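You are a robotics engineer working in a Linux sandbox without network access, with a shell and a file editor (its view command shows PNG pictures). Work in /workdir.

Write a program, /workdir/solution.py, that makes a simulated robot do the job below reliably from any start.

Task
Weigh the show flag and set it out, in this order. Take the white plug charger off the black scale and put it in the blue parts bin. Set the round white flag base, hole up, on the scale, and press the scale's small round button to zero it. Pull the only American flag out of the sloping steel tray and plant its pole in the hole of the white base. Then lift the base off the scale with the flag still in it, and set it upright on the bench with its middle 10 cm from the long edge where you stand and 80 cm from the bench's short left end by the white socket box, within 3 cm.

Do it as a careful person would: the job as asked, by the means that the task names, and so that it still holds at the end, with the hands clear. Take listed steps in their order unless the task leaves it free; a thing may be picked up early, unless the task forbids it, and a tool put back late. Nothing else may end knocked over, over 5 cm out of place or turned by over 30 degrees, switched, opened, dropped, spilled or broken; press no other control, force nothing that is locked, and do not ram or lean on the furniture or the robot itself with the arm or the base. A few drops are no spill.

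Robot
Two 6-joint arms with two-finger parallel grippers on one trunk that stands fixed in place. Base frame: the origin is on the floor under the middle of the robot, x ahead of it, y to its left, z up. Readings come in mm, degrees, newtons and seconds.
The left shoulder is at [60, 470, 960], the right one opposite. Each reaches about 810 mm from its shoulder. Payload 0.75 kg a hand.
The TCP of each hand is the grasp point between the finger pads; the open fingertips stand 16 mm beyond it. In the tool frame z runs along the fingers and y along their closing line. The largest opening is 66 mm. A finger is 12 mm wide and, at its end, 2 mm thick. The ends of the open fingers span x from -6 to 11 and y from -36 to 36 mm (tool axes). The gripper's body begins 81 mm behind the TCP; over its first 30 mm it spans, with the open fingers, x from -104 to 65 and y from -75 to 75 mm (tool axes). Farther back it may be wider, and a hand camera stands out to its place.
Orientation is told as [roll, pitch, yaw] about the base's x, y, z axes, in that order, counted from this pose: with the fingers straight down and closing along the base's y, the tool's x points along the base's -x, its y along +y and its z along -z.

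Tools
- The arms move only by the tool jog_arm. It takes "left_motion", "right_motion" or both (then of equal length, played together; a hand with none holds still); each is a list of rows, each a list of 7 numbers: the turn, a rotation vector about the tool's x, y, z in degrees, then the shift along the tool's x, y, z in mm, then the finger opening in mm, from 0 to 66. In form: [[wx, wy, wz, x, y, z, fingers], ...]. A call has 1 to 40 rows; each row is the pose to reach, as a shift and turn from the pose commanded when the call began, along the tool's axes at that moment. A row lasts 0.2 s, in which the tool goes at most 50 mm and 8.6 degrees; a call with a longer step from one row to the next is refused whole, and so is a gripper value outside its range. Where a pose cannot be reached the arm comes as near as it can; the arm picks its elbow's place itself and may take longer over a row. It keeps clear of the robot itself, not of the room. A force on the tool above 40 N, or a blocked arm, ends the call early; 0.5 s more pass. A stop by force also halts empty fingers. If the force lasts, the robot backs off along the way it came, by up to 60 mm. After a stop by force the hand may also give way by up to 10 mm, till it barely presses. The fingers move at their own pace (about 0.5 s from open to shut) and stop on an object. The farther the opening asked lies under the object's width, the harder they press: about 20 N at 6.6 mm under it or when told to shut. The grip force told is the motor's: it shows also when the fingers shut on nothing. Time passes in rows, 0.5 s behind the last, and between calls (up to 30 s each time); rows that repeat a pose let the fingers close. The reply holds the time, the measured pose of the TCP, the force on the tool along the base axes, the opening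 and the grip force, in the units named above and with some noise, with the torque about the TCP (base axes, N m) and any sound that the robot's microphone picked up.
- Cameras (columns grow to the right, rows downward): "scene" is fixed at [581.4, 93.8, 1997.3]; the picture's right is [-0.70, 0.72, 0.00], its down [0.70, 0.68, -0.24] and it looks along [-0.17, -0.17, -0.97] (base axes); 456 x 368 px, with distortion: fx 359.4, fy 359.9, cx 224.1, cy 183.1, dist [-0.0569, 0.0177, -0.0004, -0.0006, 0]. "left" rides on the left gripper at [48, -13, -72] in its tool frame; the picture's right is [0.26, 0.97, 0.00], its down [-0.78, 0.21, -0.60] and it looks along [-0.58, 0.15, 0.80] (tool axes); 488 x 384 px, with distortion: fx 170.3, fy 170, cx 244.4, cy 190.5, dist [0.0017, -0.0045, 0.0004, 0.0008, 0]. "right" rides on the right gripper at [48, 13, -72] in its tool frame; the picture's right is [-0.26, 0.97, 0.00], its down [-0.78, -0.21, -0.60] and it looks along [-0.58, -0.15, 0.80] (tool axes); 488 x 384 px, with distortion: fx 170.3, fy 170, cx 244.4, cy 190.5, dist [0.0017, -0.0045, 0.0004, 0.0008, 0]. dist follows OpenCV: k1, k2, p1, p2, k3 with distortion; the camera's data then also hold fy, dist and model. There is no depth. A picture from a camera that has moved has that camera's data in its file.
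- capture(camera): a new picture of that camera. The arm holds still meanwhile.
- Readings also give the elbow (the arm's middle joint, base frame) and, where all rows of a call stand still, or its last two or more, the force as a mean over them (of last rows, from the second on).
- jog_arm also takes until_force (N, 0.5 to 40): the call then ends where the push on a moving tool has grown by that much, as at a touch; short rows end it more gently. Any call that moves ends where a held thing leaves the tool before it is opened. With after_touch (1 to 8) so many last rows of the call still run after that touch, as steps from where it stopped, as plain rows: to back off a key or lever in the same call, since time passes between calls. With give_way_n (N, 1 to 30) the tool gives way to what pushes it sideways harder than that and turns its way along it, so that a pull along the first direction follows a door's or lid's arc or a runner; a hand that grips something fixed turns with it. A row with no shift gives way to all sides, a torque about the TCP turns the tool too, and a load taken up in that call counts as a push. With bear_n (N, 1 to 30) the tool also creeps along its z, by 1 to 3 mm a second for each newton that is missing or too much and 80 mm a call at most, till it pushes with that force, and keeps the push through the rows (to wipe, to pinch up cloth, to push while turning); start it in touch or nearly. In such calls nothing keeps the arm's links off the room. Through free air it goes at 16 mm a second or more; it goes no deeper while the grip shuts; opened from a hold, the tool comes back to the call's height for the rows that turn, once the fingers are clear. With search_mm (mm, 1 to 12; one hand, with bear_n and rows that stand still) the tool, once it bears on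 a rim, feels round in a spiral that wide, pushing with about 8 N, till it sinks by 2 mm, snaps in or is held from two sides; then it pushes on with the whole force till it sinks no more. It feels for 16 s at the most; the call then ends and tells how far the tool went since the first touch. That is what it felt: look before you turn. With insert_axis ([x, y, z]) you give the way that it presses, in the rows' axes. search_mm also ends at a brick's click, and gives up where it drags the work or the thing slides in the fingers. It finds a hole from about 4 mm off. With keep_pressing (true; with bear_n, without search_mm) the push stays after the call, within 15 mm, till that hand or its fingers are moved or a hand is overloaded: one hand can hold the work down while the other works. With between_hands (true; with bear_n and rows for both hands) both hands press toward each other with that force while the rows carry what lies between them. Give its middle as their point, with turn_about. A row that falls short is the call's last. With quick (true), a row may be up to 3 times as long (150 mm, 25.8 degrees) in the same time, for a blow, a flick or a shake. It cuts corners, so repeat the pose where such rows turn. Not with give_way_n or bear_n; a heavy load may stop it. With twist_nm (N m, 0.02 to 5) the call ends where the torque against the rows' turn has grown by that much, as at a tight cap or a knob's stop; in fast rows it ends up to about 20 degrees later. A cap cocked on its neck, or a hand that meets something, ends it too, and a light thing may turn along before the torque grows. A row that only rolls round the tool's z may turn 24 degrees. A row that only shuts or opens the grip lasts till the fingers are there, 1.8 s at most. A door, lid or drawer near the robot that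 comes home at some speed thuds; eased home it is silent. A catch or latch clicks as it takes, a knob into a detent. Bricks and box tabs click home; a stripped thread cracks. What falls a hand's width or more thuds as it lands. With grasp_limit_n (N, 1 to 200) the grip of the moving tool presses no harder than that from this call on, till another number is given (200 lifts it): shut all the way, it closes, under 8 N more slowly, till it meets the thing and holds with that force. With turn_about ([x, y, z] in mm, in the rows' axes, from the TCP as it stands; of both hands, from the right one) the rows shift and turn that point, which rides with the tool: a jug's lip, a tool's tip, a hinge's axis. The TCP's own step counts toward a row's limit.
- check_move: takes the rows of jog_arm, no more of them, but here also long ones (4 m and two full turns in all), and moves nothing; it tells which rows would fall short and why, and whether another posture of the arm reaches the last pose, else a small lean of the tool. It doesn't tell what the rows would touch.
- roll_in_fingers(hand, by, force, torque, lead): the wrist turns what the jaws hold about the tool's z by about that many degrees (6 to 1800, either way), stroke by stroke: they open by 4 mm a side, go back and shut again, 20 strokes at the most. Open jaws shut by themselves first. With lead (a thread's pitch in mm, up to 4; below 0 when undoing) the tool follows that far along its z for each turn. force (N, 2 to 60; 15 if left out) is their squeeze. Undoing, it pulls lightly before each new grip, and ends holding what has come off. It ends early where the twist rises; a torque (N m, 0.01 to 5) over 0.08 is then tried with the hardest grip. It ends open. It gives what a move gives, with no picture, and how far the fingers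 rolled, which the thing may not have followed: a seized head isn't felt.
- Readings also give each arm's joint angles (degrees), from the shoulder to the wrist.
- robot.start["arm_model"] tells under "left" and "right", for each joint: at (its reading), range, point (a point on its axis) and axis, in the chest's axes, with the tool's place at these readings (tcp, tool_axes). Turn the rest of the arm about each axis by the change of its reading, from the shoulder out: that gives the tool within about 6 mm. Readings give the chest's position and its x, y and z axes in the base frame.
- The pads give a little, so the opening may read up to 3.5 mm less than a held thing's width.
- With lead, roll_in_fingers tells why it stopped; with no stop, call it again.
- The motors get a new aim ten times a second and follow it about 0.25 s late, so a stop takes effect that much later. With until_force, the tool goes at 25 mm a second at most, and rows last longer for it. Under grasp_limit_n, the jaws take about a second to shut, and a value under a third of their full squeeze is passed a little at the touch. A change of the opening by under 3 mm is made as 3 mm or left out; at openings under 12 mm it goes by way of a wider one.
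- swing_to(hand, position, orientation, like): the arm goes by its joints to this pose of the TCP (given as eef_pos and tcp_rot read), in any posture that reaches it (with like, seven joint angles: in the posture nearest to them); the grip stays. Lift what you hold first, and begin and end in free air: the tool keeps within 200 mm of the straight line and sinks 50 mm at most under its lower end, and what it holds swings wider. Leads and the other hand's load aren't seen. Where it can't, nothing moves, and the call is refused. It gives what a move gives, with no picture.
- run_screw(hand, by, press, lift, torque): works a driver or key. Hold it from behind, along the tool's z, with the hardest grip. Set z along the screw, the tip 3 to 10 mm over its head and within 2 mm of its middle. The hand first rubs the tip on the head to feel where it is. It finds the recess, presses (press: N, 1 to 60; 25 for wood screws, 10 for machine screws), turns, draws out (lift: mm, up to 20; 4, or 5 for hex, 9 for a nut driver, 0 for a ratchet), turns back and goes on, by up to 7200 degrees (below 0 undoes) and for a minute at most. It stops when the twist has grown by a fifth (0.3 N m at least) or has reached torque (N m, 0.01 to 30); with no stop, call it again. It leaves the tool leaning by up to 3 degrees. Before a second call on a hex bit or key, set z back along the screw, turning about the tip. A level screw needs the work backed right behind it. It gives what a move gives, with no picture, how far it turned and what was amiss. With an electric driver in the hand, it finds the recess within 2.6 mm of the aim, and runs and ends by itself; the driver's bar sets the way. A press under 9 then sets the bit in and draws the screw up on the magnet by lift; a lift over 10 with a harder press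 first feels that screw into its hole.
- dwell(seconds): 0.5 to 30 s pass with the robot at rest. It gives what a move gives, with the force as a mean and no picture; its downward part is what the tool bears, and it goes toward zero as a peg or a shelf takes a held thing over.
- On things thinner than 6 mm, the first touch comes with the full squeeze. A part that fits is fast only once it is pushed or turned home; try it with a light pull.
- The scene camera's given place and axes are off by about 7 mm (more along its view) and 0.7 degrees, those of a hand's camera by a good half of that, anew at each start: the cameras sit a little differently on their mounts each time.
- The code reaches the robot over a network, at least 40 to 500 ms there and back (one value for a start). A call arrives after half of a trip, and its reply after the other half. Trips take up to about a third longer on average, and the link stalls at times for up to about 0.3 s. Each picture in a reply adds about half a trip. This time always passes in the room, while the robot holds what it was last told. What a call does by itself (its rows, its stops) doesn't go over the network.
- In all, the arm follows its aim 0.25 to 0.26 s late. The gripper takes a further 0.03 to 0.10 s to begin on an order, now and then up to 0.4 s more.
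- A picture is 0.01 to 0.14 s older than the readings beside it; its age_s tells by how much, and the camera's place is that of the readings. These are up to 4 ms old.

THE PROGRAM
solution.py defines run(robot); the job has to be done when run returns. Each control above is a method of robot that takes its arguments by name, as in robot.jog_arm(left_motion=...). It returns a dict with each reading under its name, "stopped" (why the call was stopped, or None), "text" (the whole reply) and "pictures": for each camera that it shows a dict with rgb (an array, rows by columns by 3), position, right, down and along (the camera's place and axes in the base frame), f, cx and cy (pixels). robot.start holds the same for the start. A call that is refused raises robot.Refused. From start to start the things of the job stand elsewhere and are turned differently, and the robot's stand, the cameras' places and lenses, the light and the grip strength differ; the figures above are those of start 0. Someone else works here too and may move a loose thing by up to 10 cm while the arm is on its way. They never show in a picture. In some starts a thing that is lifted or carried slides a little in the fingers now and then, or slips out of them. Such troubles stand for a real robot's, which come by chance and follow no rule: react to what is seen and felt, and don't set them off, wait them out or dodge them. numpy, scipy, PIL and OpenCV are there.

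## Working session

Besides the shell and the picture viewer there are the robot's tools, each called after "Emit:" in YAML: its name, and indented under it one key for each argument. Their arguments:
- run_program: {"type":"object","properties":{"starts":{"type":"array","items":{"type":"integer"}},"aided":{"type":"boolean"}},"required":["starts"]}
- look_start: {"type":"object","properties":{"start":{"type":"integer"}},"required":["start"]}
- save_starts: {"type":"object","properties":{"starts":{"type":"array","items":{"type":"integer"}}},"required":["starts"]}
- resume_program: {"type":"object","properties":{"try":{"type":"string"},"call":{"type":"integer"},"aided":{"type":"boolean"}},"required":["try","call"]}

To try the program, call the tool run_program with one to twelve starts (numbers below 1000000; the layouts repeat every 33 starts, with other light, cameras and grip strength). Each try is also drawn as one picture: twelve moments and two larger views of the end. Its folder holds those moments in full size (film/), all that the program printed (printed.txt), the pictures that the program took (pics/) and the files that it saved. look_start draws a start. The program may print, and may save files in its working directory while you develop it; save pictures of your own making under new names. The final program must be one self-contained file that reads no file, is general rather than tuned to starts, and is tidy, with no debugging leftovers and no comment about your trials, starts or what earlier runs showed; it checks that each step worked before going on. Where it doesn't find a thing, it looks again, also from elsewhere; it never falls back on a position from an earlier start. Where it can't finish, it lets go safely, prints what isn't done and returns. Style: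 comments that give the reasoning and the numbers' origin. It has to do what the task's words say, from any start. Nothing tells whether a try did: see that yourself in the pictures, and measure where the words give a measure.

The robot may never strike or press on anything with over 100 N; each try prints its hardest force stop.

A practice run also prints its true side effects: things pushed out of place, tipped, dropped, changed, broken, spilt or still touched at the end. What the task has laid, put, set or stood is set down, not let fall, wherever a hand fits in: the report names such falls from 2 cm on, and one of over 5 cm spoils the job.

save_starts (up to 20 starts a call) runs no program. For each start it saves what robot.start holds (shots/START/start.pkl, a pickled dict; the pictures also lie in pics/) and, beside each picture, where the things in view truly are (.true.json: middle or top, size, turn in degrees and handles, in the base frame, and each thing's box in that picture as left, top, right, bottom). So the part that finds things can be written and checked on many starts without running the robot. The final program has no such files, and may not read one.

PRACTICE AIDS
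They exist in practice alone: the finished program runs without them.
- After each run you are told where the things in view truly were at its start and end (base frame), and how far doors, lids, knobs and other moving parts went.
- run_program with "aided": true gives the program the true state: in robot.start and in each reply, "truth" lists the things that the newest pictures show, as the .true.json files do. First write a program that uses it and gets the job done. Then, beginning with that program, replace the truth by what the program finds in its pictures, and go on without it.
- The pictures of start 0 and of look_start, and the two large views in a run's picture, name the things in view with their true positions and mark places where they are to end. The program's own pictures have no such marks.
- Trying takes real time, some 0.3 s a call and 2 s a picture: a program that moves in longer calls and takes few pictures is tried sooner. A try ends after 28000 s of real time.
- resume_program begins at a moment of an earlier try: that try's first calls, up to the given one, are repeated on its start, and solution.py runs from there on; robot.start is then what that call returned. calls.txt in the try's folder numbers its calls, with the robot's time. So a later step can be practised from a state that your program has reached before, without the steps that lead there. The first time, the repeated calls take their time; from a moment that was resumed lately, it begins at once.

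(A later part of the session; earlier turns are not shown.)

```bash
cd /workdir && cat src/35_find.py src/50_arm.py
```

```text
# ---------------------------------------------------------------------------------------------
# Finding the things by their outlines
# ---------------------------------------------------------------------------------------------

def slab(length, width, rounding, *heights, middle=0.0):
    """Points round a rectangle with rounded corners (or a circle), at each of these heights."""
    angles = np.radians(np.arange(7.5, 360, 15))
    ring = np.c_[np.cos(angles), np.sin(angles)]
    ring = rounding * ring + np.sign(ring) * (np.array([length, width]) / 2 - rounding) + [middle, 0]
    return np.vstack([np.c_[ring, np.full(len(ring), float(z))] for z in heights])


@dataclass
class Appearance:
    """What tells a thing from its surroundings in a picture."""

    tone: object        # the quality of colour in which it differs from them
    parts: list         # convex parts, the whole first: their points, and +1 if they are higher in tone, 0 if either way
    face: float         # the height of the outline that is seen from straight above
    yaws: np.ndarray    # the ways it may be turned
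    slack: float = 0.5  # how well its edges keep to the outline


APPEARANCES = {
    # The scale is black, but where it mirrors a lamp it is lighter than the bench. Its rim is bevelled.
    "scale": Appearance(lightness, [(np.vstack([slab(222, 172, 20, 3), slab(217, 167, 20, SCALE_HEIGHT)]), 0),
                                    (slab(25, 61, 1, SCALE_HEIGHT, middle=DISPLAY[0]), 1)],
                        SCALE_HEIGHT, np.arange(-60, 61, 3), 1.5),
    "charger": Appearance(lightness, [(slab(42, 36, 5, 3, 23), 1)], 23, np.arange(0, 180, 10)),
    "base": Appearance(lightness, [(slab(71, 71, 35.5, 4.5), 1)], 4.5, np.zeros(1)),
    "bin": Appearance(blueness, [(np.vstack([slab(140, 90, 2, 0), slab(146, 98, 6, 64)]), 1)], 64, np.arange(0, 180, 3)),
}


def silhouette(points, eye, count):
    """Even steps round the outline of a convex part as an eye sees it, and the outward directions."""
    nearest = np.clip(eye, points.min(0), points.max(0)) - eye      # looking this way, all of it lies ahead
    axes = np.linalg.svd([nearest])[2]
    rays = (points - eye) @ axes.T
    corners = points[cv2.convexHull(np.float32(rays[:, 1:] / rays[:, :1]), returnPoints=False)[:, 0]]
    sides = np.roll(corners, -1, 0) - corners
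    lengths = np.linalg.norm(sides, axis=1)
    marks = (np.arange(count) + 0.5) / count * lengths.sum()
    k = np.searchsorted(np.cumsum(lengths), marks)
    spots = corners[k] + sides[k] * (1 - (np.cumsum(lengths)[k] - marks) / lengths[k])[:, None]
    outward = unit(np.cross(sides[k], spots - eye))
    return spots, outward * np.sign((outward * (spots - points.mean(0))).sum(1))[:, None]


def pixel_size(view, points):
    """How many mm of a level surface one pixel covers there, in the worse direction."""
    rays = points - view.eye
    return (rays * rays).sum(-1) / np.maximum(-rays[..., 2], 1) / view.focal[0]


def likely_poses(look, views, area, floor, count=4):
    """The places within an area where the edges seen from above best follow the thing's outline."""
    step = 2.5
    reach = int(max(np.linalg.norm(points[:, :2], axis=1).max() for points, _ in look.parts) / step) + 2
    grid = level_grid(*(np.array(area) + [-reach * step, reach * step]), floor + look.face, step)
    edges, weights = 0, 1e-3
    for view in views:
        slope = np.array(np.gradient(cv2.GaussianBlur(look.tone(view.look_up(grid)), (5, 5), 1)))
        weight = np.isfinite(slope).all(0) / (4 + pixel_size(view, grid) ** 2)
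        edges = edges + np.nan_to_num(slope / (np.hypot(*slope) + 0.04)) * weight      # any clear edge counts alike
        weights = weights + weight
    scores = []
    for yaw in look.yaws:
        kernel = np.zeros((2, 2 * reach + 1, 2 * reach + 1))
        for points, sign in look.parts:
            spots, outward = silhouette(apply(turn("z", yaw), points), 5000 * UP, 60)
            for (i, j), normal in zip(np.round(spots[:, :2] / step).astype(int) + reach, outward[:, :2]):
                kernel[:, i, j] -= (sign or -1) * normal
        scores.append(sum(cv2.filter2D(edges[k] / weights, -1, kernel[k]) for k in (0, 1))[reach:-reach, reach:-reach])
    best = np.max(scores, 0)
    peaks = np.argwhere(best == maximum_filter(best, 9))
    return [shift([*grid[i + reach, j + reach, :2], floor]) @ turn("z", look.yaws[np.argmax([s[i, j] for s in scores])])
            for i, j in sorted(peaks, key=lambda ij: -best[tuple(ij)])[:count]]


def edge_offsets(view, tone, pose, points, sign, search):
    """Looks across a convex part's outline for its edge, up to search mm to either side.

    Returns rows of a point on the outline, the outward direction, how far out the edge was found
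    (NaN if not at all) and the size of a pixel there; none for what the view does not show.
    """
    spots, outward = silhouette(points, pos(inverse(pose) @ view.pose), 48 if np.ptp(points) < 100 else 96)
    spots, outward = apply(pose, spots), outward @ pose[:3, :3].T
    size = 1 / np.linalg.norm(view.project(spots + outward)[0] - view.project(spots)[0], axis=1)
    across = np.arange(-1, 1.001, 1 / 16) * (search + 2 * size[:, None])
    samples = spots[:, None] + across[..., None] * outward[:, None]
    drop = (tone(view.look_up(samples - 0.7 * size[:, None, None] * outward[:, None]))
            - tone(view.look_up(samples + 0.7 * size[:, None, None] * outward[:, None])))
    seen = np.isfinite(drop[:, 10:-10]).all(1) & (size < 5)
    drop = np.nan_to_num(sign * drop if sign else np.abs(drop))
    # Of several edges the nearer one is preferred; its place is the middle of the drop's peak.
    peak = np.argmax(np.minimum(drop, 0.5 + 0.1 * drop) * np.hanning(45)[6:-6], axis=1)[:, None]
    height, place = np.take_along_axis(drop, peak, 1), np.take_along_axis(across, peak, 1)
    mass = np.maximum(drop - height / 2, 1e-9) * (np.abs(across - place) < 2 * size[:, None]) + 1e-12
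    offset = np.where(height[:, 0] > 0.06, (mass * across).sum(1) / mass.sum(1), np.nan)
    return np.c_[spots, outward, offset, size][seen]


def robust_fit(effect, offset, noise, stiffness, search):
    """The change that explains most offsets (NaN for none), and each one's miss in units of its noise."""
    change = np.zeros(len(stiffness))
    for spread in np.geomspace(2 * search, 1.5, 6):
        miss = np.nan_to_num((offset - effect @ change) / noise, nan=1e9)
        weight = 1 / noise ** 2 / (1 + (miss / spread) ** 2) ** 2
        change = np.linalg.solve(effect.T @ (effect * weight[:, None]) + np.diag(stiffness),
                                 effect.T @ (weight * np.nan_to_num(offset)))
    return change, miss


def fit_outline(look, views, pose, searches=(6, 3, 1.5)):
    """Shifts and turns a thing on its support till its outlines lie on edges in the sharpest views.

    Also tells the share of the outline that then does, for its worst part; NaN if too little is in sight.
    """
    views = sorted((view for view in views if view.sees(apply(pose, look.parts[0][0])).mean() > 0.1),
                   key=lambda view: pixel_size(view, pos(pose)))[:8]
    for search in searches:
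        parts = [np.vstack([np.zeros((0, 8))] + [edge_offsets(view, look.tone, pose, *part, search) for view in views])
                 for part in look.parts]
        if len(parts[0]) < 20:
            return pose, np.nan
        parts = [part for part in parts if len(part) >= 20]
        spots, outward, offset, size = (np.vstack(parts)[:, k] for k in (slice(0, 3), slice(3, 6), 6, 7))
        # Unknowns: x, y, the turn (as mm at 50 mm), and how far blur and bloom widen every outline.
        effect = np.c_[outward[:, :2], np.cross(spots - pos(pose), outward)[:, 2] / 50, size]
        noise = np.hypot(look.slack, 0.4 * size)
        change, miss = robust_fit(effect, offset, noise, [0.1, 0.1, 1, 5], search)
        pose = shift([*change[:2], 0]) @ pose @ turn("z", np.degrees(change[2] / 50) * (len(look.yaws) > 1))
    owner = np.repeat(np.arange(len(parts)), [len(part) for part in parts])
    return pose, (np.bincount(owner, (np.abs(miss) < 1.5) / noise ** 2) / np.bincount(owner, 1 / noise ** 2)).min()


def trim_bench(views, bench):
    """The bench's corner to about 2 mm, from its thin white edging in steep views; or None."""
    offsets = np.arange(-60, 61.0)
    corner = []
    for across, along, span in ((0, 1, (-900, -20)), (1, 0, (20, 730))):
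        points = np.zeros((60, len(offsets), 3))
        points[..., across], points[..., along] = offsets, np.linspace(*span, 60)[:, None]
        points = apply(bench, points)
        profile = np.zeros(len(offsets))
        for view in views:
            light = lightness(view.look_up(points))
            ridge = light - np.maximum(np.roll(light, 7, 1), np.roll(light, -7, 1))
            profile += np.nan_to_num(np.clip(ridge, 0, 0.5) * (pixel_size(view, points) < 5)).sum(0)
        best = 8 + int(np.argmax(profile[8:-8]))
        if profile[best] < 1 + 2 * np.median(profile):
            return None
        corner.append(offsets[best])
    return bench @ shift([corner[0] + 6, corner[1] - 6, 0])     # the top begins inside the edging


def white_area(view, grid):
    """How many cells of a 1 mm grid in the blue bin show a white thing, leaving aside parts under 21 mm wide."""
    colours = view.look_up(grid)
    blue, light = blueness(colours), lightness(colours)
    white = (blue < np.nanmedian(blue) - 0.25) & (light > np.nanmedian(light))
    return cv2.morphologyEx(np.uint8(white), cv2.MORPH_OPEN, cv2.getStructuringElement(cv2.MORPH_ELLIPSE, (21, 21))).sum()


def zero_likeness(view, scale):
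    """How well the scale's display matches "0 g": the correlation with a ring that has nothing before it.

    The writing is centred, so with more digits none of them stands at this place.
    """
    display = replace(APPEARANCES["scale"], parts=APPEARANCES["scale"].parts[1:], slack=0.5)
    refined, share = fit_outline(display, [view], scale)
    scale, step, play = refined if share > 0.5 else scale, 0.5, 5
    grid = level_grid((-9.5, 12.5), (-1, 25), 0, step)
    ring = np.abs(np.hypot((grid[..., 0] - 1.5) / 6.3, (grid[..., 1] - 8) / 3.8) - 1) < 0.24
    model = cv2.GaussianBlur(np.float32(ring), (0, 0), 1.5)[play:-play, play:-play]
    light = lightness(view.sample(view.log_rgb, view.project(apply(scale @ shift(DISPLAY), grid))[0], 0.0))
    return cv2.matchTemplate(-light, model, cv2.TM_CCOEFF_NORMED).max()


def best_line(scores, shares, slant):
    """The straight line down an image that gathers the highest score, and that score.

    shares tells how far down each row lies, from 0 to 1. The line is given as each row's column,
    counted from the middle; from end to end it crosses slant columns at most.
    """
    limit = scores.shape[1] // 2
    ends = np.array([pair for pair in itertools.product(range(-limit, limit + 1), repeat=2)
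                     if abs(pair[0] - pair[1]) <= slant])
    columns = ends[:, :1] * (1 - shares) + ends[:, 1:] * shares
    totals = np.nan_to_num(scores)[np.arange(len(scores)), np.round(columns).astype(int) + limit].mean(1)
    return columns[totals >= totals.max() - 0.02 * np.ptp(totals)].mean(0), totals.max()


def pole_and_sides(view, points, across):
    """The colours at a two-dimensional array of points, and just beside a pole there on either side."""
    beside = POLE_WIDTH / 2 + 2 * np.linalg.norm(points - view.eye, axis=-1, keepdims=True) / view.focal[0]
    return [view.look_up(points + k * beside * across) for k in (0, -1, 1)]


def sight_pole(view, flag, span, search):
    """Where a view shows the bare pole between two heights, within search mm of its expected place.

    Returns the direction across the pole in that view and two points on it, or None.
    """
    heights = np.arange(*span, 2.0)
    heights = heights[view.sees(apply(flag, heights[:, None] * UP))]
    if len(heights) < 6:
        return None
    spine, shares = apply(flag, heights[:, None] * UP), (heights - heights[0]) / np.ptp(heights)
    across = unit(np.cross(flag[:3, 2], spine[0] - view.eye))

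    def strip(step, limit):
        return spine[:, None] + np.arange(-limit, limit + 1)[:, None] * step * across

    # First by its colour, then finely by its two edges.
    middle, one, other = map(yellowness, pole_and_sides(view, strip(0.7, int(search / 0.7)), across))
    columns, share = best_line(np.clip((middle - np.maximum(one, other)) / 0.12, 0, 1), shares, 0.2 * np.ptp(heights))
    if share < 0.45:
        return None
    spine = spine + 0.7 * columns[:, None] * across
    points, half_pixel = strip(0.08, 15), 0.6 * view.project(spine[0])[1] / view.focal[0] * across
    edges = [np.linalg.norm(view.look_up(points + rim + half_pixel) - view.look_up(points + rim - half_pixel), axis=-1)
             for rim in (POLE_WIDTH / 2 * across, -POLE_WIDTH / 2 * across)]
    columns, _ = best_line(sum(edge / (edge.max(1, keepdims=True) + 0.1) for edge in edges), shares, np.ptp(heights))
    return across, (spine + 0.08 * columns[:, None] * across)[[0, -1]]


def fit_pole(views, flag, span, search, lean):
    """The flag's pose from views of its pole, and the number of views that show it.

    It is expected within search mm and about lean degrees; what the views leave open stays as it was.
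    """
    for reach in (search, 3):
        sightings = [seen for view in views if (seen := sight_pole(view, flag, span, reach))]
        # Unknowns: the sideways shift at the span's two ends, in the flag's own x and y.
        # A sighting is good to 0.4 mm, which sets the weight of what was expected.
        expected = np.array([[1, 1] / np.float64(search), [1, -1] / np.radians(lean * np.diff(span))])
        effect, offset = [0.4 * np.kron(expected, np.eye(2))], [np.zeros(4)]
        for across, points in sightings:
            across, points = across @ flag[:3, :3], apply(inverse(flag), points)
            share = (points[:, 2:] - span[0]) / (span[1] - span[0])
            effect.append(np.c_[(1 - share) * across[:2], share * across[:2]])
            offset.append(points @ across)
        shifts = np.linalg.lstsq(np.vstack(effect), np.concatenate(offset), rcond=None)[0]
        low, high = np.c_[shifts.reshape(2, 2), span]
        flag = flag @ shift(low) @ swivel(np.degrees(np.cross(UP, unit(high - low)))) @ shift(-span[0] * UP)
    return flag, len(sightings)


def fit_hub(view, base):
    """Shifts the base across a view till its outlines lie on edges; tells the share of them that then do.

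    Those of disc, hub and hole all count, since glare may wash out any of them.
    """
    across = unit(np.cross(UP, pos(base) - view.eye))
    parts = ((slab(71, 71, 35.5, 0, 6), 1), (np.vstack([slab(26, 26, 13, 7), slab(19, 19, 9.5, HUB_HEIGHT)]), 0),
             (slab(HOLE_WIDTH, HOLE_WIDTH, HOLE_WIDTH / 2, HUB_HEIGHT), -1))
    for search in (6, 2, 1):
        edges = [edge_offsets(view, brightness, base, points, sign, search) for points, sign in parts]
        owner = np.repeat(np.eye(3), [len(part) for part in edges], 0)
        outward, offset, size = (np.vstack(edges)[:, k] for k in (slice(3, 6), 6, 7))
        # Unknowns: the shift sideways and upward, and how far blur and bloom widen each outline.
        effect = np.c_[outward @ across, outward[:, 2], owner * size[:, None]]
        noise = np.hypot(0.15, 0.3 * size) * (owner @ [1.5, 1, 2])
        change, miss = robust_fit(effect, offset, noise, [0.01, 0.01, 3, 3, 3], 2 * search)
        base = shift(change[0] * across + change[1] * UP) @ base
    shares = owner.T @ (np.abs(miss) < 1.5) / np.maximum(owner.sum(0), 12)
    return base, shares @ [0.4, 0.4, 0.2]       # any dark speck passes for the hole


def sight_hub(view, base):
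    """The ray from the camera to the middle of the hub's top, if that is within 10 mm of its place; or None."""
    across = unit(np.cross(UP, pos(base) - view.eye))
    base, share = max((fit_hub(view, shift(aside * across) @ base) for aside in (0, -5, 5)), key=lambda fit: fit[1])
    return pos(base) + HUB_HEIGHT * UP - view.eye if share > 0.42 else None     # false fits stay under 0.4


def foot_height(view, flag):
    """How far up the flag's own axis a view shows the pole to begin, or NaN.

    From there on the colour is more like the pole's, as seen just above, than like that beside it.
    """
    heights = np.arange(-40, 30, 0.5)
    sight = unit(pos(flag) - view.eye)
    across = unit(np.cross(flag[:3, 2], sight))
    points = apply(flag, heights[:, None] * UP)[:, None] + np.outer([-0.8, 0, 0.8], across)
    middle, one, other = (np.stack([3 * yellowness(colours), blueness(colours), 0.7 * lightness(colours)], -1).mean(1)
                          for colours in pole_and_sides(view, points, across))
    seen = np.flatnonzero(np.isfinite(middle + one + other).all(1))
    if len(seen) < 40:
        return np.nan
    unlike_pole = np.linalg.norm(middle - np.median(middle[seen[-24:]], 0), axis=1)
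    unlike_sides = np.minimum(*(np.linalg.norm(middle - side, axis=1) for side in (one, other)))
    evidence = ((unlike_sides - unlike_pole) / (unlike_sides + unlike_pole + 0.1))[seen]
    start = int(np.argmax(np.cumsum(evidence[::-1])[::-1]))
    if start < 6 or evidence[start:].mean() < 0.2:
        return np.nan
    steepness = abs(sight @ flag[:3, 2])        # seen aslant, the round end seems to reach farther
    return heights[seen[start]] + 0.7 * POLE_WIDTH / 2 * steepness / np.sqrt(1 - steepness ** 2)


# ---------------------------------------------------------------------------------------------
# Driving one arm
# ---------------------------------------------------------------------------------------------

WIDE = 66.0                                     # the fingers' largest opening
FAST, GENTLE, SLOW = 40.0, 22.0, 7.0            # top speeds in mm per row; jog_arm allows 50


class Arm:
    """Moves an arm along planned joint angles in spite of its sag and friction.

    All poses and angles that pass in and out are true ones; only the rows sent are the motors'.
    """

    def __init__(self, side, link):
        self.side, self.link = side, link
        self.gap = link.reply[side + "_finger_gap"]         # as last ordered
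        self.command = read_pose(link.reply, side)          # rows count from here
        self.command_known = False
        self.lag_trim = np.zeros((2, 6))

    @property
    def errors(self):
        return self.link.calibration.joint_errors(self.side)

    @property
    def told_joints(self):
        """From the told pose, which is finer than the told angles, unless that is ambiguous."""
        rough = read_joints(self.link.reply, self.side)
        fine = joints_for(self.side, read_pose(self.link.reply, self.side))
        return fine if np.abs(fine - rough).max() < 4 else rough

    @property
    def joints(self):
        return self.told_joints + self.errors

    @property
    def pose(self):
        return tool_at(self.side, self.joints)

    @property
    def width(self):
        return self.link.reply[self.side + "_finger_gap"]

    def lag_band(self, joints):
        """How far each joint rests from its command after turning forward, and after turning back.

        Measured by stepping each joint to and fro. The shoulder's figure grows with the arm's
        overhang; lag_trim holds what the moves of this run add to the figures.
        """
        elbow, wrist, _ = links(self.side, joints)
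        overhang = sum(np.linalg.norm((point - SHOULDER[self.side])[:2]) for point in (elbow, wrist)) / 2
        band = np.array([[-0.17, 0.4, 0.15, -0.2, -0.2, -0.3],
                         [0.17, 0.83 + 0.0041 * overhang, 0.95, 0.2, 0.4, 0.3]]) + self.lag_trim
        return band[0], np.maximum(band[1], band[0])

    def sync(self):
        """At the start and after a stop the command is unknown: orders the present pose outright."""
        if self.command_known:
            return
        joints = self.told_joints
        joints = joints - np.mean(self.lag_band(joints), 0)
        self.command = tool_at(self.side, joints)
        angles = Rotation.from_matrix((self.command @ aim(0, 0))[:3, :3]).as_euler("xyz", degrees=True)
        self.link.call("swing_to", hand=self.side, position=pos(self.command).tolist(), orientation=angles.tolist(),
                       like=np.insert(joints * SENSE[self.side], 2, 0).tolist())
        self.command_known = True

    def send(self, commands, **options):
        """Plays commanded poses as rows, with more rows put in where a step would be too long."""
        poses = [self.command]
        for pose in commands:
            step = inverse(poses[-1]) @ pose
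            count = int(max(np.linalg.norm(pos(step)) / 48, np.linalg.norm(turn_of(step)) / 8.2)) + 1
            poses.extend(blend(poses[-1], pose, np.arange(1, count + 1) / count))
        for first in range(1, len(poses), 40):
            steps = inverse(self.command) @ np.array(poses[first:first + 40])
            rows = np.c_[turn_of(steps), pos(steps), np.full(len(steps), self.gap)]
            reply = self.link.call("jog_arm", **{self.side + "_motion": rows.tolist()}, **options)
            self.command = self.command @ steps[-1]
            if reply["stopped"]:
                self.command_known = False
                raise Setback(f"{self.side} arm: {reply['stopped']}")

    def follow(self, leg, speed, learn=False):
        """Goes from where the arm is along a leg of joint angles.

        With the elbow nearly straight, friction alone can read as 40 N and stop the arm. It then
        goes on more slowly.
        """
        for slowing in (1, 2, 4):
            try:
                return self._play(leg, speed / slowing, learn)
            except Setback as stop:
                if slowing == 4 or "force" not in str(stop) or self.joints[2] > 60:
                    raise
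                leg = leg[np.argmin(np.linalg.norm((leg[:-1] - self.joints) * JOINT_LEVER, axis=1)):]

    def _play(self, leg, speed, learn):
        """Sends a leg as rows that ease in and out, and that lead each joint by its lag."""
        self.sync()
        leg = np.vstack([self.joints, leg[1:]]) - self.errors
        tools = tool_at(self.side, leg)
        steps = inverse(tools[:-1]) @ tools[1:]
        travel = np.max([np.linalg.norm(pos(steps), axis=1), 6 * np.linalg.norm(turn_of(steps), axis=1),
                         4 * np.abs(np.diff(leg, axis=0)).max(1)], 0)
        travel *= np.interp(leg[1:, 2], [36, 55], [2.2, 1])     # stretched, friction reads as a large force
        along = np.r_[0, np.cumsum(travel + 1e-6)]
        count = int(max(1.6 * along[-1] / speed, np.sqrt(along[-1] / 2))) + 1
        marks = along[-1] * (1 - np.cos(np.pi * np.arange(count + 1) / count)) / 2
        wanted = np.array([np.interp(marks, along, angles) for angles in leg.T]).T
        # A joint that turns round stands still until its command has crossed the band of lag, so
        # the command crosses it within the first tenth of a degree.
        lag = np.nan_to_num(leg[0] - joints_for(self.side, self.command))
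        commands = []
        for before, joints in zip(wanted, wanted[1:]):
            low, high = self.lag_band(joints)
            change = joints - before
            lag = np.where(change > 0, np.maximum(lag - 20 * change, np.minimum(low, lag + 20 * change)),
                           np.minimum(lag - 20 * change, np.maximum(high, lag + 20 * change)))
            commands.append(joints - lag)
        self.send(tool_at(self.side, np.array(commands)))
        if learn:
            at_edge = np.abs(np.array([low, high]) - lag) < 0.02
            gain = np.array([0.5, 0.6, 0.6, 0.2, 0.4, 0.2])     # the roll joints read noisily
            self.lag_trim = np.clip(self.lag_trim + at_edge * gain * (self.told_joints - wanted[-1]), -1, 1)

    def glide(self, pose, speed=SLOW, learn=False):
        """Takes the tool straight to a pose."""
        leg = joints_for(self.side, blend(self.pose, pose, np.linspace(0, 1, 25)))
        if not np.isfinite(leg).all() or np.abs(np.diff(leg, axis=0)).max() > 25:
            raise Setback(f"the {self.side} arm has no straight way to {pos(pose).round()}")
        self.follow(leg, speed, learn)

    def settle(self, pose, within=1.5, speed=SLOW):
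        """The same, and corrects what the readings then show to be missing."""
        for _ in range(4):
            self.glide(pose, speed, learn=True)
            if np.linalg.norm(pos(self.pose) - pos(pose)) < within:
                break

    def rest(self):
        """Takes the lead off the joints. With it, friction lets them creep on by some mm in ten seconds."""
        self.sync()
        joints = self.told_joints
        self.send([tool_at(self.side, joints - np.mean(self.lag_band(joints), 0))])

    def press(self, force, back):
        """Pushes straight down till it bears with a force, then rises by back."""
        self.sync()
        down = -UP @ self.command[:3, :3]
        try:
            self.send([self.command] * 12, bear_n=force, insert_axis=down.tolist())
            self.send([raised(self.command, back * k / 4) for k in range(1, 5)])
        finally:
            self.command_known = False      # the robot has shifted it to make the force

    def fingers(self, gap, **options):
        self.sync()
        self.gap = float(np.clip(gap, 0, WIDE))
        self.send([self.command], **options)


class Link:
    """The calls to the robot, with its latest readings and the calibration that corrects them."""

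    def __init__(self, robot):
        self.robot, self.reply, self.calibration = robot, robot.start, Calibration()
        self.clicks = 0         # how many the microphone has picked up

    def call(self, name, **arguments):
        try:
            self.reply = getattr(self.robot, name)(**arguments)
        except self.robot.Refused as refusal:
            raise Setback(f"{name} was refused: {refusal}") from None
        self.clicks += "click" in str(self.reply.get("heard"))
        return self.reply

    def view(self, camera):
        view = View(camera, self.robot.capture(camera=camera)["pictures"][camera], self.reply)
        self.calibration.place([view])
        return view
```

```bash
cd /workdir && cat src/10_kin.py src/20_world.py
```

```text
import itertools
from dataclasses import dataclass, replace

import cv2
import numpy as np
from scipy.ndimage import maximum_filter
from scipy.optimize import least_squares
from scipy.spatial.distance import cdist
from scipy.spatial.transform import Rotation

# Lengths are in mm and angles in degrees, in the robot's base frame unless a comment says otherwise.
SIDES = ("left", "right")
OTHER = {"left": "right", "right": "left"}
UP = np.array([0.0, 0.0, 1.0])


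class Setback(Exception):
    """Something did not go as planned: a move was stopped, a thing slipped, or it is not where it was."""


# ---------------------------------------------------------------------------------------------
# Poses and the arms' kinematics
# ---------------------------------------------------------------------------------------------

# Link lengths, joint senses and ranges as robot.start["arm_model"] gives them.
SHOULDER = {"left": np.array([60.0, 470.0, 960.0]), "right": np.array([60.0, -470.0, 960.0])}
SENSE = {"left": np.array([-1, 1, 1, -1, 1, -1.0]), "right": np.ones(6)}
UPPER_ARM, FOREARM, HAND = np.array([59.55, 0.0, 300.0]), 300.0, 199.8
# The ranges used for planning keep 6 degrees off the joints' ends, and keep the elbow and the wrist
# bent: stretched out, either one is singular and the arm no longer follows a straight line.
JOINT_LOW = np.array([-110, -95, 36, -168, 14, -168.0])
JOINT_HIGH = np.array([110, 64, 165, 168, 120, 168.0])
# About how far the hand's outer parts travel for one degree of each joint, in mm.
JOINT_LEVER = np.array([10, 10, 7, 3, 3.5, 2.0])


def unit(v):
    v = np.asarray(v, float)
    return v / np.linalg.norm(v, axis=-1, keepdims=True)


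def wrap(degrees, period=360):
    return (degrees + period / 2) % period - period / 2


def bearing(v):
    """The direction of a vector on the floor plan, from x toward y."""
    return np.degrees(np.arctan2(v[..., 1], v[..., 0]))


def shift(offset):
    """The pose (a 4 x 4 matrix) that only shifts; like all pose functions, it takes stacks too."""
    offset = np.asarray(offset, float)
    pose = np.tile(np.eye(4), offset.shape[:-1] + (1, 1))
    pose[..., :3, 3] = offset
    return pose


def turn(axis, degrees):
    """The pose that only turns, about the axis "x", "y" or "z"."""
    angle = np.radians(degrees)
    i, j = {"x": (1, 2), "y": (2, 0), "z": (0, 1)}[axis]
    pose = np.tile(np.eye(4), np.shape(angle) + (1, 1))
    pose[..., i, i] = pose[..., j, j] = np.cos(angle)
    pose[..., j, i], pose[..., i, j] = np.sin(angle), -np.sin(angle)
    return pose


def swivel(rotation_vector):
    """The pose that only turns, by a rotation vector in degrees."""
    rotation_vector = np.asarray(rotation_vector, float)
    pose = np.tile(np.eye(4), rotation_vector.shape[:-1] + (1, 1))
    pose[..., :3, :3] = Rotation.from_rotvec(rotation_vector, degrees=True).as_matrix()
    return pose


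def turn_of(pose):
    """The rotation vector of a pose, in degrees."""
    return Rotation.from_matrix(pose[..., :3, :3]).as_rotvec(degrees=True)


def pos(pose):
    return pose[..., :3, 3]


def apply(pose, points):
    """Points (n x 3) given in a pose's own axes, in the axes that the pose is given in."""
    return np.asarray(points, float) @ np.swapaxes(pose[..., :3, :3], -1, -2) + pos(pose)[..., None, :]


def inverse(pose):
    return np.linalg.inv(pose)


def aim(azimuth, tilt, roll=0.0):
    """A tool whose fingers lean by tilt from straight down toward azimuth.

    With no roll the fingers close along a level line and the hand's camera is on the underside.
    """
    return turn("z", azimuth) @ turn("y", 180.0 - np.asarray(tilt)) @ turn("z", roll)


def backed(pose, distance):
    """A tool pose drawn back along its fingers."""
    return pose @ shift([0, 0, -distance])


def raised(pose, height):
    return shift(height * UP) @ pose


def blend(first, last, shares):
    """Poses on the straight way from one pose to another."""
    shares = np.asarray(shares, float)[:, None]
    poses = first @ swivel(shares * turn_of(inverse(first) @ last))
    poses[:, :3, 3] = pos(first) + shares * (pos(last) - pos(first))
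    return poses


def links(side, joints):
    """The elbow's place, the wrist's place and the tool's pose at these joint angles."""
    q = np.moveaxis(np.asarray(joints, float), -1, 0)
    elbow = shift(SHOULDER[side]) @ turn("z", q[0]) @ turn("y", q[1]) @ shift(UPPER_ARM)
    wrist = elbow @ turn("y", q[2]) @ shift(FOREARM * UP)
    tool = wrist @ turn("z", q[3]) @ turn("y", q[4]) @ turn("z", q[5]) @ shift(HAND * UP)
    return pos(elbow), pos(wrist), tool


def tool_at(side, joints):
    return links(side, joints)[2]


def joints_for(side, pose):
    """The joint angles for a tool pose, elbow up and wrist bent forward; NaN where out of reach."""
    wrist = pos(pose) - HAND * pose[..., :3, 2] - SHOULDER[side]
    upper, crank = np.linalg.norm(UPPER_ARM), np.degrees(np.arctan2(UPPER_ARM[0], UPPER_ARM[2]))
    span = np.linalg.norm(wrist, axis=-1)
    with np.errstate(invalid="ignore"):
        bend = np.degrees(np.arccos((span ** 2 - upper ** 2 - FOREARM ** 2) / (2 * upper * FOREARM)))
        rise = np.degrees(np.arccos((span ** 2 + upper ** 2 - FOREARM ** 2) / (2 * upper * span)))
        waist, elbow = bearing(wrist), bend + crank
        shoulder = np.degrees(np.arccos(wrist[..., 2] / span)) - rise - crank
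    hand = turn("y", -shoulder - elbow) @ turn("z", -waist) @ pose
    pitch = np.degrees(np.arccos(np.clip(hand[..., 2, 2], -1, 1)))
    roll = np.degrees(np.arctan2(hand[..., 2, 1], -hand[..., 2, 0]))
    return np.stack([waist, shoulder, elbow, bearing(hand[..., :3, 2]), pitch, roll], -1)


def in_range(joints):
    return np.all((joints >= JOINT_LOW) & (joints <= JOINT_HIGH), axis=-1)


# ---------------------------------------------------------------------------------------------
# Shapes: the robot as balls, the room as boxes. Sizes were measured in the hand cameras' pictures.
# ---------------------------------------------------------------------------------------------

BENCH_TOP = 790.0
BENCH_SIZE = np.array([750.0, 1370.0])      # between the outer sides of its white edging
GOAL = np.array([100.0, -800.0, 0.0])       # the task's measures, from the bench's near left corner
TRAY = shift([206, -1100, 184]) @ turn("x", 13)     # from that corner: the socket in the tray's face

# A thing's own axes start in the middle of its underside, with z up.
SCALE_HEIGHT = 18.0
PAN, BUTTON, DISPLAY = np.array([[18, 0, 18.0], [-86.5, -56, 21], [-86, 0, 18]])
HUB_HEIGHT, HOLE_WIDTH, HOLE_DEPTH = 32.0, 6.0, 25.0
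CHARGER_WIDTH = 36.0        # its prongs show poorly, so room is left for them at both ends of its x
# The flag's axes start at the pole's foot, with z along the pole and the cloth toward x.
POLE_LENGTH, POLE_WIDTH, SOCKET_DEPTH, CLOTH_START = 278.0, 4.6, 28.0, 148.0

# Each ball is x, y, z and radius in tool axes. A finger's y counts outward from its pad.
FINGER_BALLS = np.array([
    [-1, 1, 12, 4], [5, 1, 12, 4], [-1, 2, 0, 5], [7, 2, 0, 5], [-3, 4, -14, 6], [11, 4, -14, 6],
    [-4, 5, -28, 7], [15, 5, -28, 7], [-5, 7, -43, 8], [19, 7, -43, 8], [-6, 8, -58, 10],
    [24, 8, -58, 10], [5, 10, -72, 16.0]])
HAND_BALLS = np.array([
    [-8, -52, -102, 26], [-8, -18, -104, 28], [-8, 18, -104, 28], [-8, 52, -102, 26],     # rails
    [-4, 0, -138, 32], [0, 0, -170, 32], [30, 0, -96, 18],                                # wrist
    [-50, 0, -124, 22], [-84, -9, -110, 25], [-84, 9, -110, 25.0]])                       # top block
CAMERA_BALL = {"left": [53, -13, -80, 15], "right": [53, 13, -80, 15]}
# Along the forearm from the wrist, and along the upper arm from the elbow: share of the way, radius.
FOREARM_BALLS = np.array([[0, 36], [.11, 34], [.22, 34], [.33, 34], [.45, 28], [.56, 28], [.67, 28],
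                          [.8, 42], [1, 52]])
UPPER_ARM_BALLS = np.array([[.2, 45], [.4, 45], [.6, 45], [.8, 50], [1, 55]])
NO_BALLS = np.zeros((0, 4))


def ball_row(first, last, radius, count):
    return np.c_[np.linspace(first, last, count), np.full(count, float(radius))]


def moved_balls(pose, balls):
    centres = apply(pose, balls[:, :3])
    return np.concatenate([centres, np.broadcast_to(balls[:, 3:], centres.shape[:-1] + (1,))], -1)


def arm_balls(side, joints, gap, load=NO_BALLS):
    """The balls of an arm, and of what it holds (load, in tool axes), at these joint angles."""
    elbow, wrist, tool = links(side, joints)
    finger = FINGER_BALLS + [0, gap / 2, 0, 0]
    parts = [moved_balls(tool, np.vstack([finger, finger * [1, -1, 1, 1], HAND_BALLS,
                                          CAMERA_BALL[side], load]))]
    for first, last, balls in ((wrist, elbow, FOREARM_BALLS), (elbow, SHOULDER[side], UPPER_ARM_BALLS)):
        centres = first[..., None, :] + balls[:, :1] * (last - first)[..., None, :]
        parts.append(np.concatenate([centres, np.broadcast_to(balls[:, 1:], centres.shape[:-1] + (1,))], -1))
    return np.concatenate(parts, -2)


def box(pose, x, y, z, rounding=0.0, soft=False):
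    """A box that spans the ranges x, y and z of a pose's axes, with rounded edges.

    A soft one never counts as nearer than 10 mm: it is avoided, but brushed if there is no other way.
    """
    low, high = np.array([x, y, z], float).T
    halves = np.maximum((high - low) / 2 - rounding, 0)
    return inverse(pose @ shift((low + high) / 2)), halves, rounding, 10 if soft else -np.inf


def furniture_boxes(bench):
    """The bench with the tray bolted to it, and the space taken by what stands about on it."""
    tray = bench @ TRAY
    tip = tray @ shift([-146, 151, 0])
    slab = (-50, 4)                             # 45 thick, and some room for error in its place
    return [
        box(bench, (0, 750), (-1370, 0), (-300, 0)),
        box(bench, (-25, 310), (-1600, -1020), (0, 110)),               # the tray's legs
        box(tray, (-237, 86), (-420, 60), slab, 5),                     # its face
        box(tip @ turn("z", -17), (0, 222), (-90, 5), slab, 5),         # its pointed upper end
        box(tip @ turn("z", 25.5), (-100, 0), (-70, 5), slab, 5),
        box(tray, (-237, -150), (40, 112), slab, 5),
        box(tray, (78, 88), (-420, 36), (0, 22)),                       # its far lip
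        box(tray, (-36, 12), (-300, -88), (0, 72)),                     # the pins stuck in it
        box(bench, (395, 750), (-1370, 0), (0, 45)),                    # the back row of things
        box(bench, (405, 465), (-720, -630), (0, 105)),                 # ... with a block of needles
        box(bench, (-20, 520), (-175, 100), (0, 290)),                  # bottle, socket box, other flag
        box(bench, (-5, 155), (-350, -190), (-80, 55), 40),             # bowl
        box(bench, (240, 490), (-405, -175), (-80, 70), 40),            # turntable
        box(np.eye(4), (-300, 170), (-700, 700), (600, 835)),           # the robot's own base plate
    ]


def thing_boxes(name, pose):
    if name == "scale":
        return [box(pose, (-110, 110), (-85, 85), (0, SCALE_HEIGHT))]
    if name == "charger":
        return [box(pose, (-22, 22), (-18, 18), (0, 24)), box(pose, (-39, 39), (-12, 12), (9, 15))]
    if name == "base":
        return [box(pose, (-34, 34), (-34, 34), (0, 6)), box(pose, (-12, 12), (-12, 12), (0, HUB_HEIGHT))]
    if name == "bin":
        return [box(pose, (-75, 75), (-50, -46), (0, 65)), box(pose, (-75, 75), (46, 50), (0, 65)),
                box(pose, (-75, -70), (-50, 50), (0, 65)), box(pose, (70, 75), (-50, 50), (0, 65)),
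                box(pose, (-70, 70), (-46, 46), (0, 14))]               # the floor with loose parts
    if name == "pole":
        return [box(pose, (-3, 3), (-3, 3), (0, POLE_LENGTH), 3)]
    return [box(pose, (0, 50), (-12, 12), (CLOTH_START - 10, 255), 10, soft=True),      # the cloth,
            box(pose, (40, 112), (-45, 45), (108, 205), 25, soft=True)]                 # which droops outward


THING_BALLS = {
    "charger": np.array([[x, y, 12, radius] for y in (-6, 6)
                         for x, radius in ((-33, 6), (-11, 13), (0, 13), (11, 13), (33, 6))], float),
    "base": np.array([[30 * np.cos(a), 30 * np.sin(a), 5, 6] for a in np.arange(10) * np.pi / 5]),
    "pole": ball_row([0, 0, 4], [0, 0, POLE_LENGTH], 4, 18),
    "cloth": np.array([[30, 0, 165, 22], [25, 0, 220, 22], [70, 0, 145, 28], [70, 0, 190, 25],
                       [95, 28, 122, 20], [95, -28, 150, 20.0]]),
}


class Space:
    """The obstacles that one arm has to keep clear of, with its finger gap and what it holds."""

    def __init__(self, side, gap, boxes, balls=NO_BALLS, load=NO_BALLS):
        self.side, self.gap, self.balls, self.load = side, gap, balls, load
        self.frames, self.halves, self.roundings, self.floors = (np.array(part) for part in zip(*boxes))

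    def gaps(self, balls):
        """The distances from each box, and from the other arm as a whole, to some balls."""
        outside = np.maximum(np.abs(apply(self.frames, balls[:, :3])) - self.halves[:, None], 0)
        to_boxes = np.sqrt(np.einsum("bnk,bnk->bn", outside, outside)) - self.roundings[:, None]
        to_arm = (cdist(balls[:, :3], self.balls[:, :3]) - self.balls[:, 3]).min(1, initial=1e3)
        return np.vstack([to_boxes, to_arm]) - balls[:, 3]

    def distances(self, joints):
        """For each row of joint angles, the distance to each obstacle; -inf if out of range."""
        rows = np.reshape(joints, (-1, 6))
        result = np.full((len(rows), len(self.frames) + 1), -np.inf)
        usable = np.flatnonzero(in_range(rows))
        for first in range(0, len(usable), 100):
            part = usable[first:first + 100]
            apart = self.gaps(arm_balls(self.side, rows[part], self.gap, self.load).reshape(-1, 4))
            result[part] = np.maximum(apart.reshape(len(apart), len(part), -1).min(2).T, [*self.floors, -np.inf])
        return result.reshape(np.shape(joints)[:-1] + result.shape[1:])

    def in_sight(self, eye, target, size):
        """Whether no obstacle hides a place, leaving aside what lies within its size of it."""
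        points = target + np.arange(size, np.linalg.norm(eye - target), 6)[:, None] * unit(eye - target)
        return not len(points) or self.gaps(np.c_[points, np.full(len(points), 4)]).min() > 0

    def clearance(self, joints):
        return self.distances(joints).min(-1)

    def strain(self, poses, least=1.0):
        """How awkward each tool pose is: about 1 for each near obstacle or nearly straight joint.

        It is infinite out of reach, and with less than the least clearance.
        """
        joints = joints_for(self.side, poses)
        apart = self.distances(joints)
        free = apart.min(-1) >= least
        q = np.moveaxis(joints, -1, 0)
        posture = (np.exp((JOINT_LOW[2] - q[2]) / 12) + np.exp((JOINT_LOW[4] - q[4]) / 10)
                   + (q[3] / 170) ** 4 + (q[5] / 170) ** 4)
        return np.where(free, np.exp(-np.maximum(apart, 0) / 10).sum(-1) + posture, np.inf)

    def line_strain(self, poses, away, least=1.0):
        """The worst strain on the straight ways from the poses to where a shift puts them."""
        strain = self.strain(poses, least)
        away = np.broadcast_to(away, poses.shape[:-2] + (3,))
        for share in (0.15, 0.4, 0.7, 1.0):
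            free = np.isfinite(strain)
            strain[free] = np.maximum(strain[free], self.strain(shift(share * away[free]) @ poses[free], least))
        return strain

    def approach_strain(self, poses, distance):
        """The same for coming straight along the fingers."""
        return self.line_strain(poses, -distance * poses[..., :3, 2])


# ---------------------------------------------------------------------------------------------
# Finding a way
# ---------------------------------------------------------------------------------------------

def find_path(first, last, low, high, lever, clearance, margin, rounds=600):
    """Corners of a free way between two states, by two random trees that grow together; or None.

    lever turns each coordinate into mm of travel. The margin tapers off toward an end that itself
    lies nearer than that to an obstacle.
    """
    rng = np.random.default_rng(0)
    ends = np.array([first, last], float)
    slack = np.minimum(clearance(ends), margin) - 0.5
    if not np.isfinite(slack).all():
        return None

    def distance(a, b):
        return np.linalg.norm((a - b) * lever, axis=-1)

    def reach(a, b):
        """How far one gets from a toward b, and whether that is all the way."""
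        states = np.linspace(a, b, int(distance(a, b) / 10) + 2)
        needed = np.minimum(margin, (slack + 0.1 * distance(states[:, None], ends)).min(1))
        blocked = np.flatnonzero(clearance(states) < needed)
        return (states[max(blocked[0] - 2, 0)], False) if len(blocked) else (b, True)

    def grow(tree, target, limit):
        nearest = int(np.argmin(distance(np.array([node for node, _ in tree]), target)))
        node = tree[nearest][0]
        share = min(1.0, limit / max(distance(node, target), 1e-9))
        state, arrived = reach(node, node + share * (target - node))
        if arrived or distance(state, node) > 5:
            tree.append((state, nearest))
        return arrived

    def branch(tree):
        states, index = [], len(tree) - 1
        while index is not None:
            state, index = tree[index]
            states.append(state)
        return states

    if reach(*ends)[1]:
        return ends
    trees = [(ends[0], None)], [(ends[1], None)]
    for count in range(rounds):
        mine, theirs = trees[count % 2], trees[1 - count % 2]
        spread = (60 + 2 * count) / lever       # search near the straight way first
        between = ends[0] + rng.uniform() * (ends[1] - ends[0])
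        size = len(mine)
        grow(mine, np.clip(between + spread * rng.normal(size=len(lever)), low, high), 200)
        if len(mine) > size and grow(theirs, mine[-1][0], np.inf):
            path = branch(trees[0])[::-1] + branch(trees[1])[1:]
            corners, at = [path[0]], 0
            while at < len(path) - 1:           # cut every corner that can be cut
                at = next(k for k in range(len(path) - 1, at, -1) if k == at + 1 or reach(path[at], path[k])[1])
                corners.append(path[at])
            return np.array(corners)
    return None


def joint_path(space, first, last, margin):
    """A free way between two postures as a list of legs (rows of joint angles), or None."""
    corners = find_path(first, last, JOINT_LOW, JOINT_HIGH, JOINT_LEVER, space.clearance, margin)
    if corners is None:
        return None
    return [np.linspace(a, b, 30) for a, b in zip(corners, corners[1:])]


def upright_path(space, first, last, margin, ceiling):
    """The like between two tool poses, with no turn but about the vertical, and below a ceiling."""
    heading = first.copy()
    heading[:3, 3] = 0
    swing = turn_of(last @ inverse(first))[2]

    def joints(states):
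        return joints_for(space.side, shift(states[..., :3]) @ turn("z", states[..., 3]) @ heading)

    low, high = np.array([200, -900, BENCH_TOP, -120]), np.array([850, 900, ceiling, 120])
    corners = find_path(np.r_[pos(first), 0], np.r_[pos(last), swing], low, high, np.array([1, 1, 1, 4.0]),
                        lambda states: space.clearance(joints(states)), margin)
    if corners is None:
        return None
    return [joints(np.linspace(a, b, 60)) for a, b in zip(corners, corners[1:])]
```

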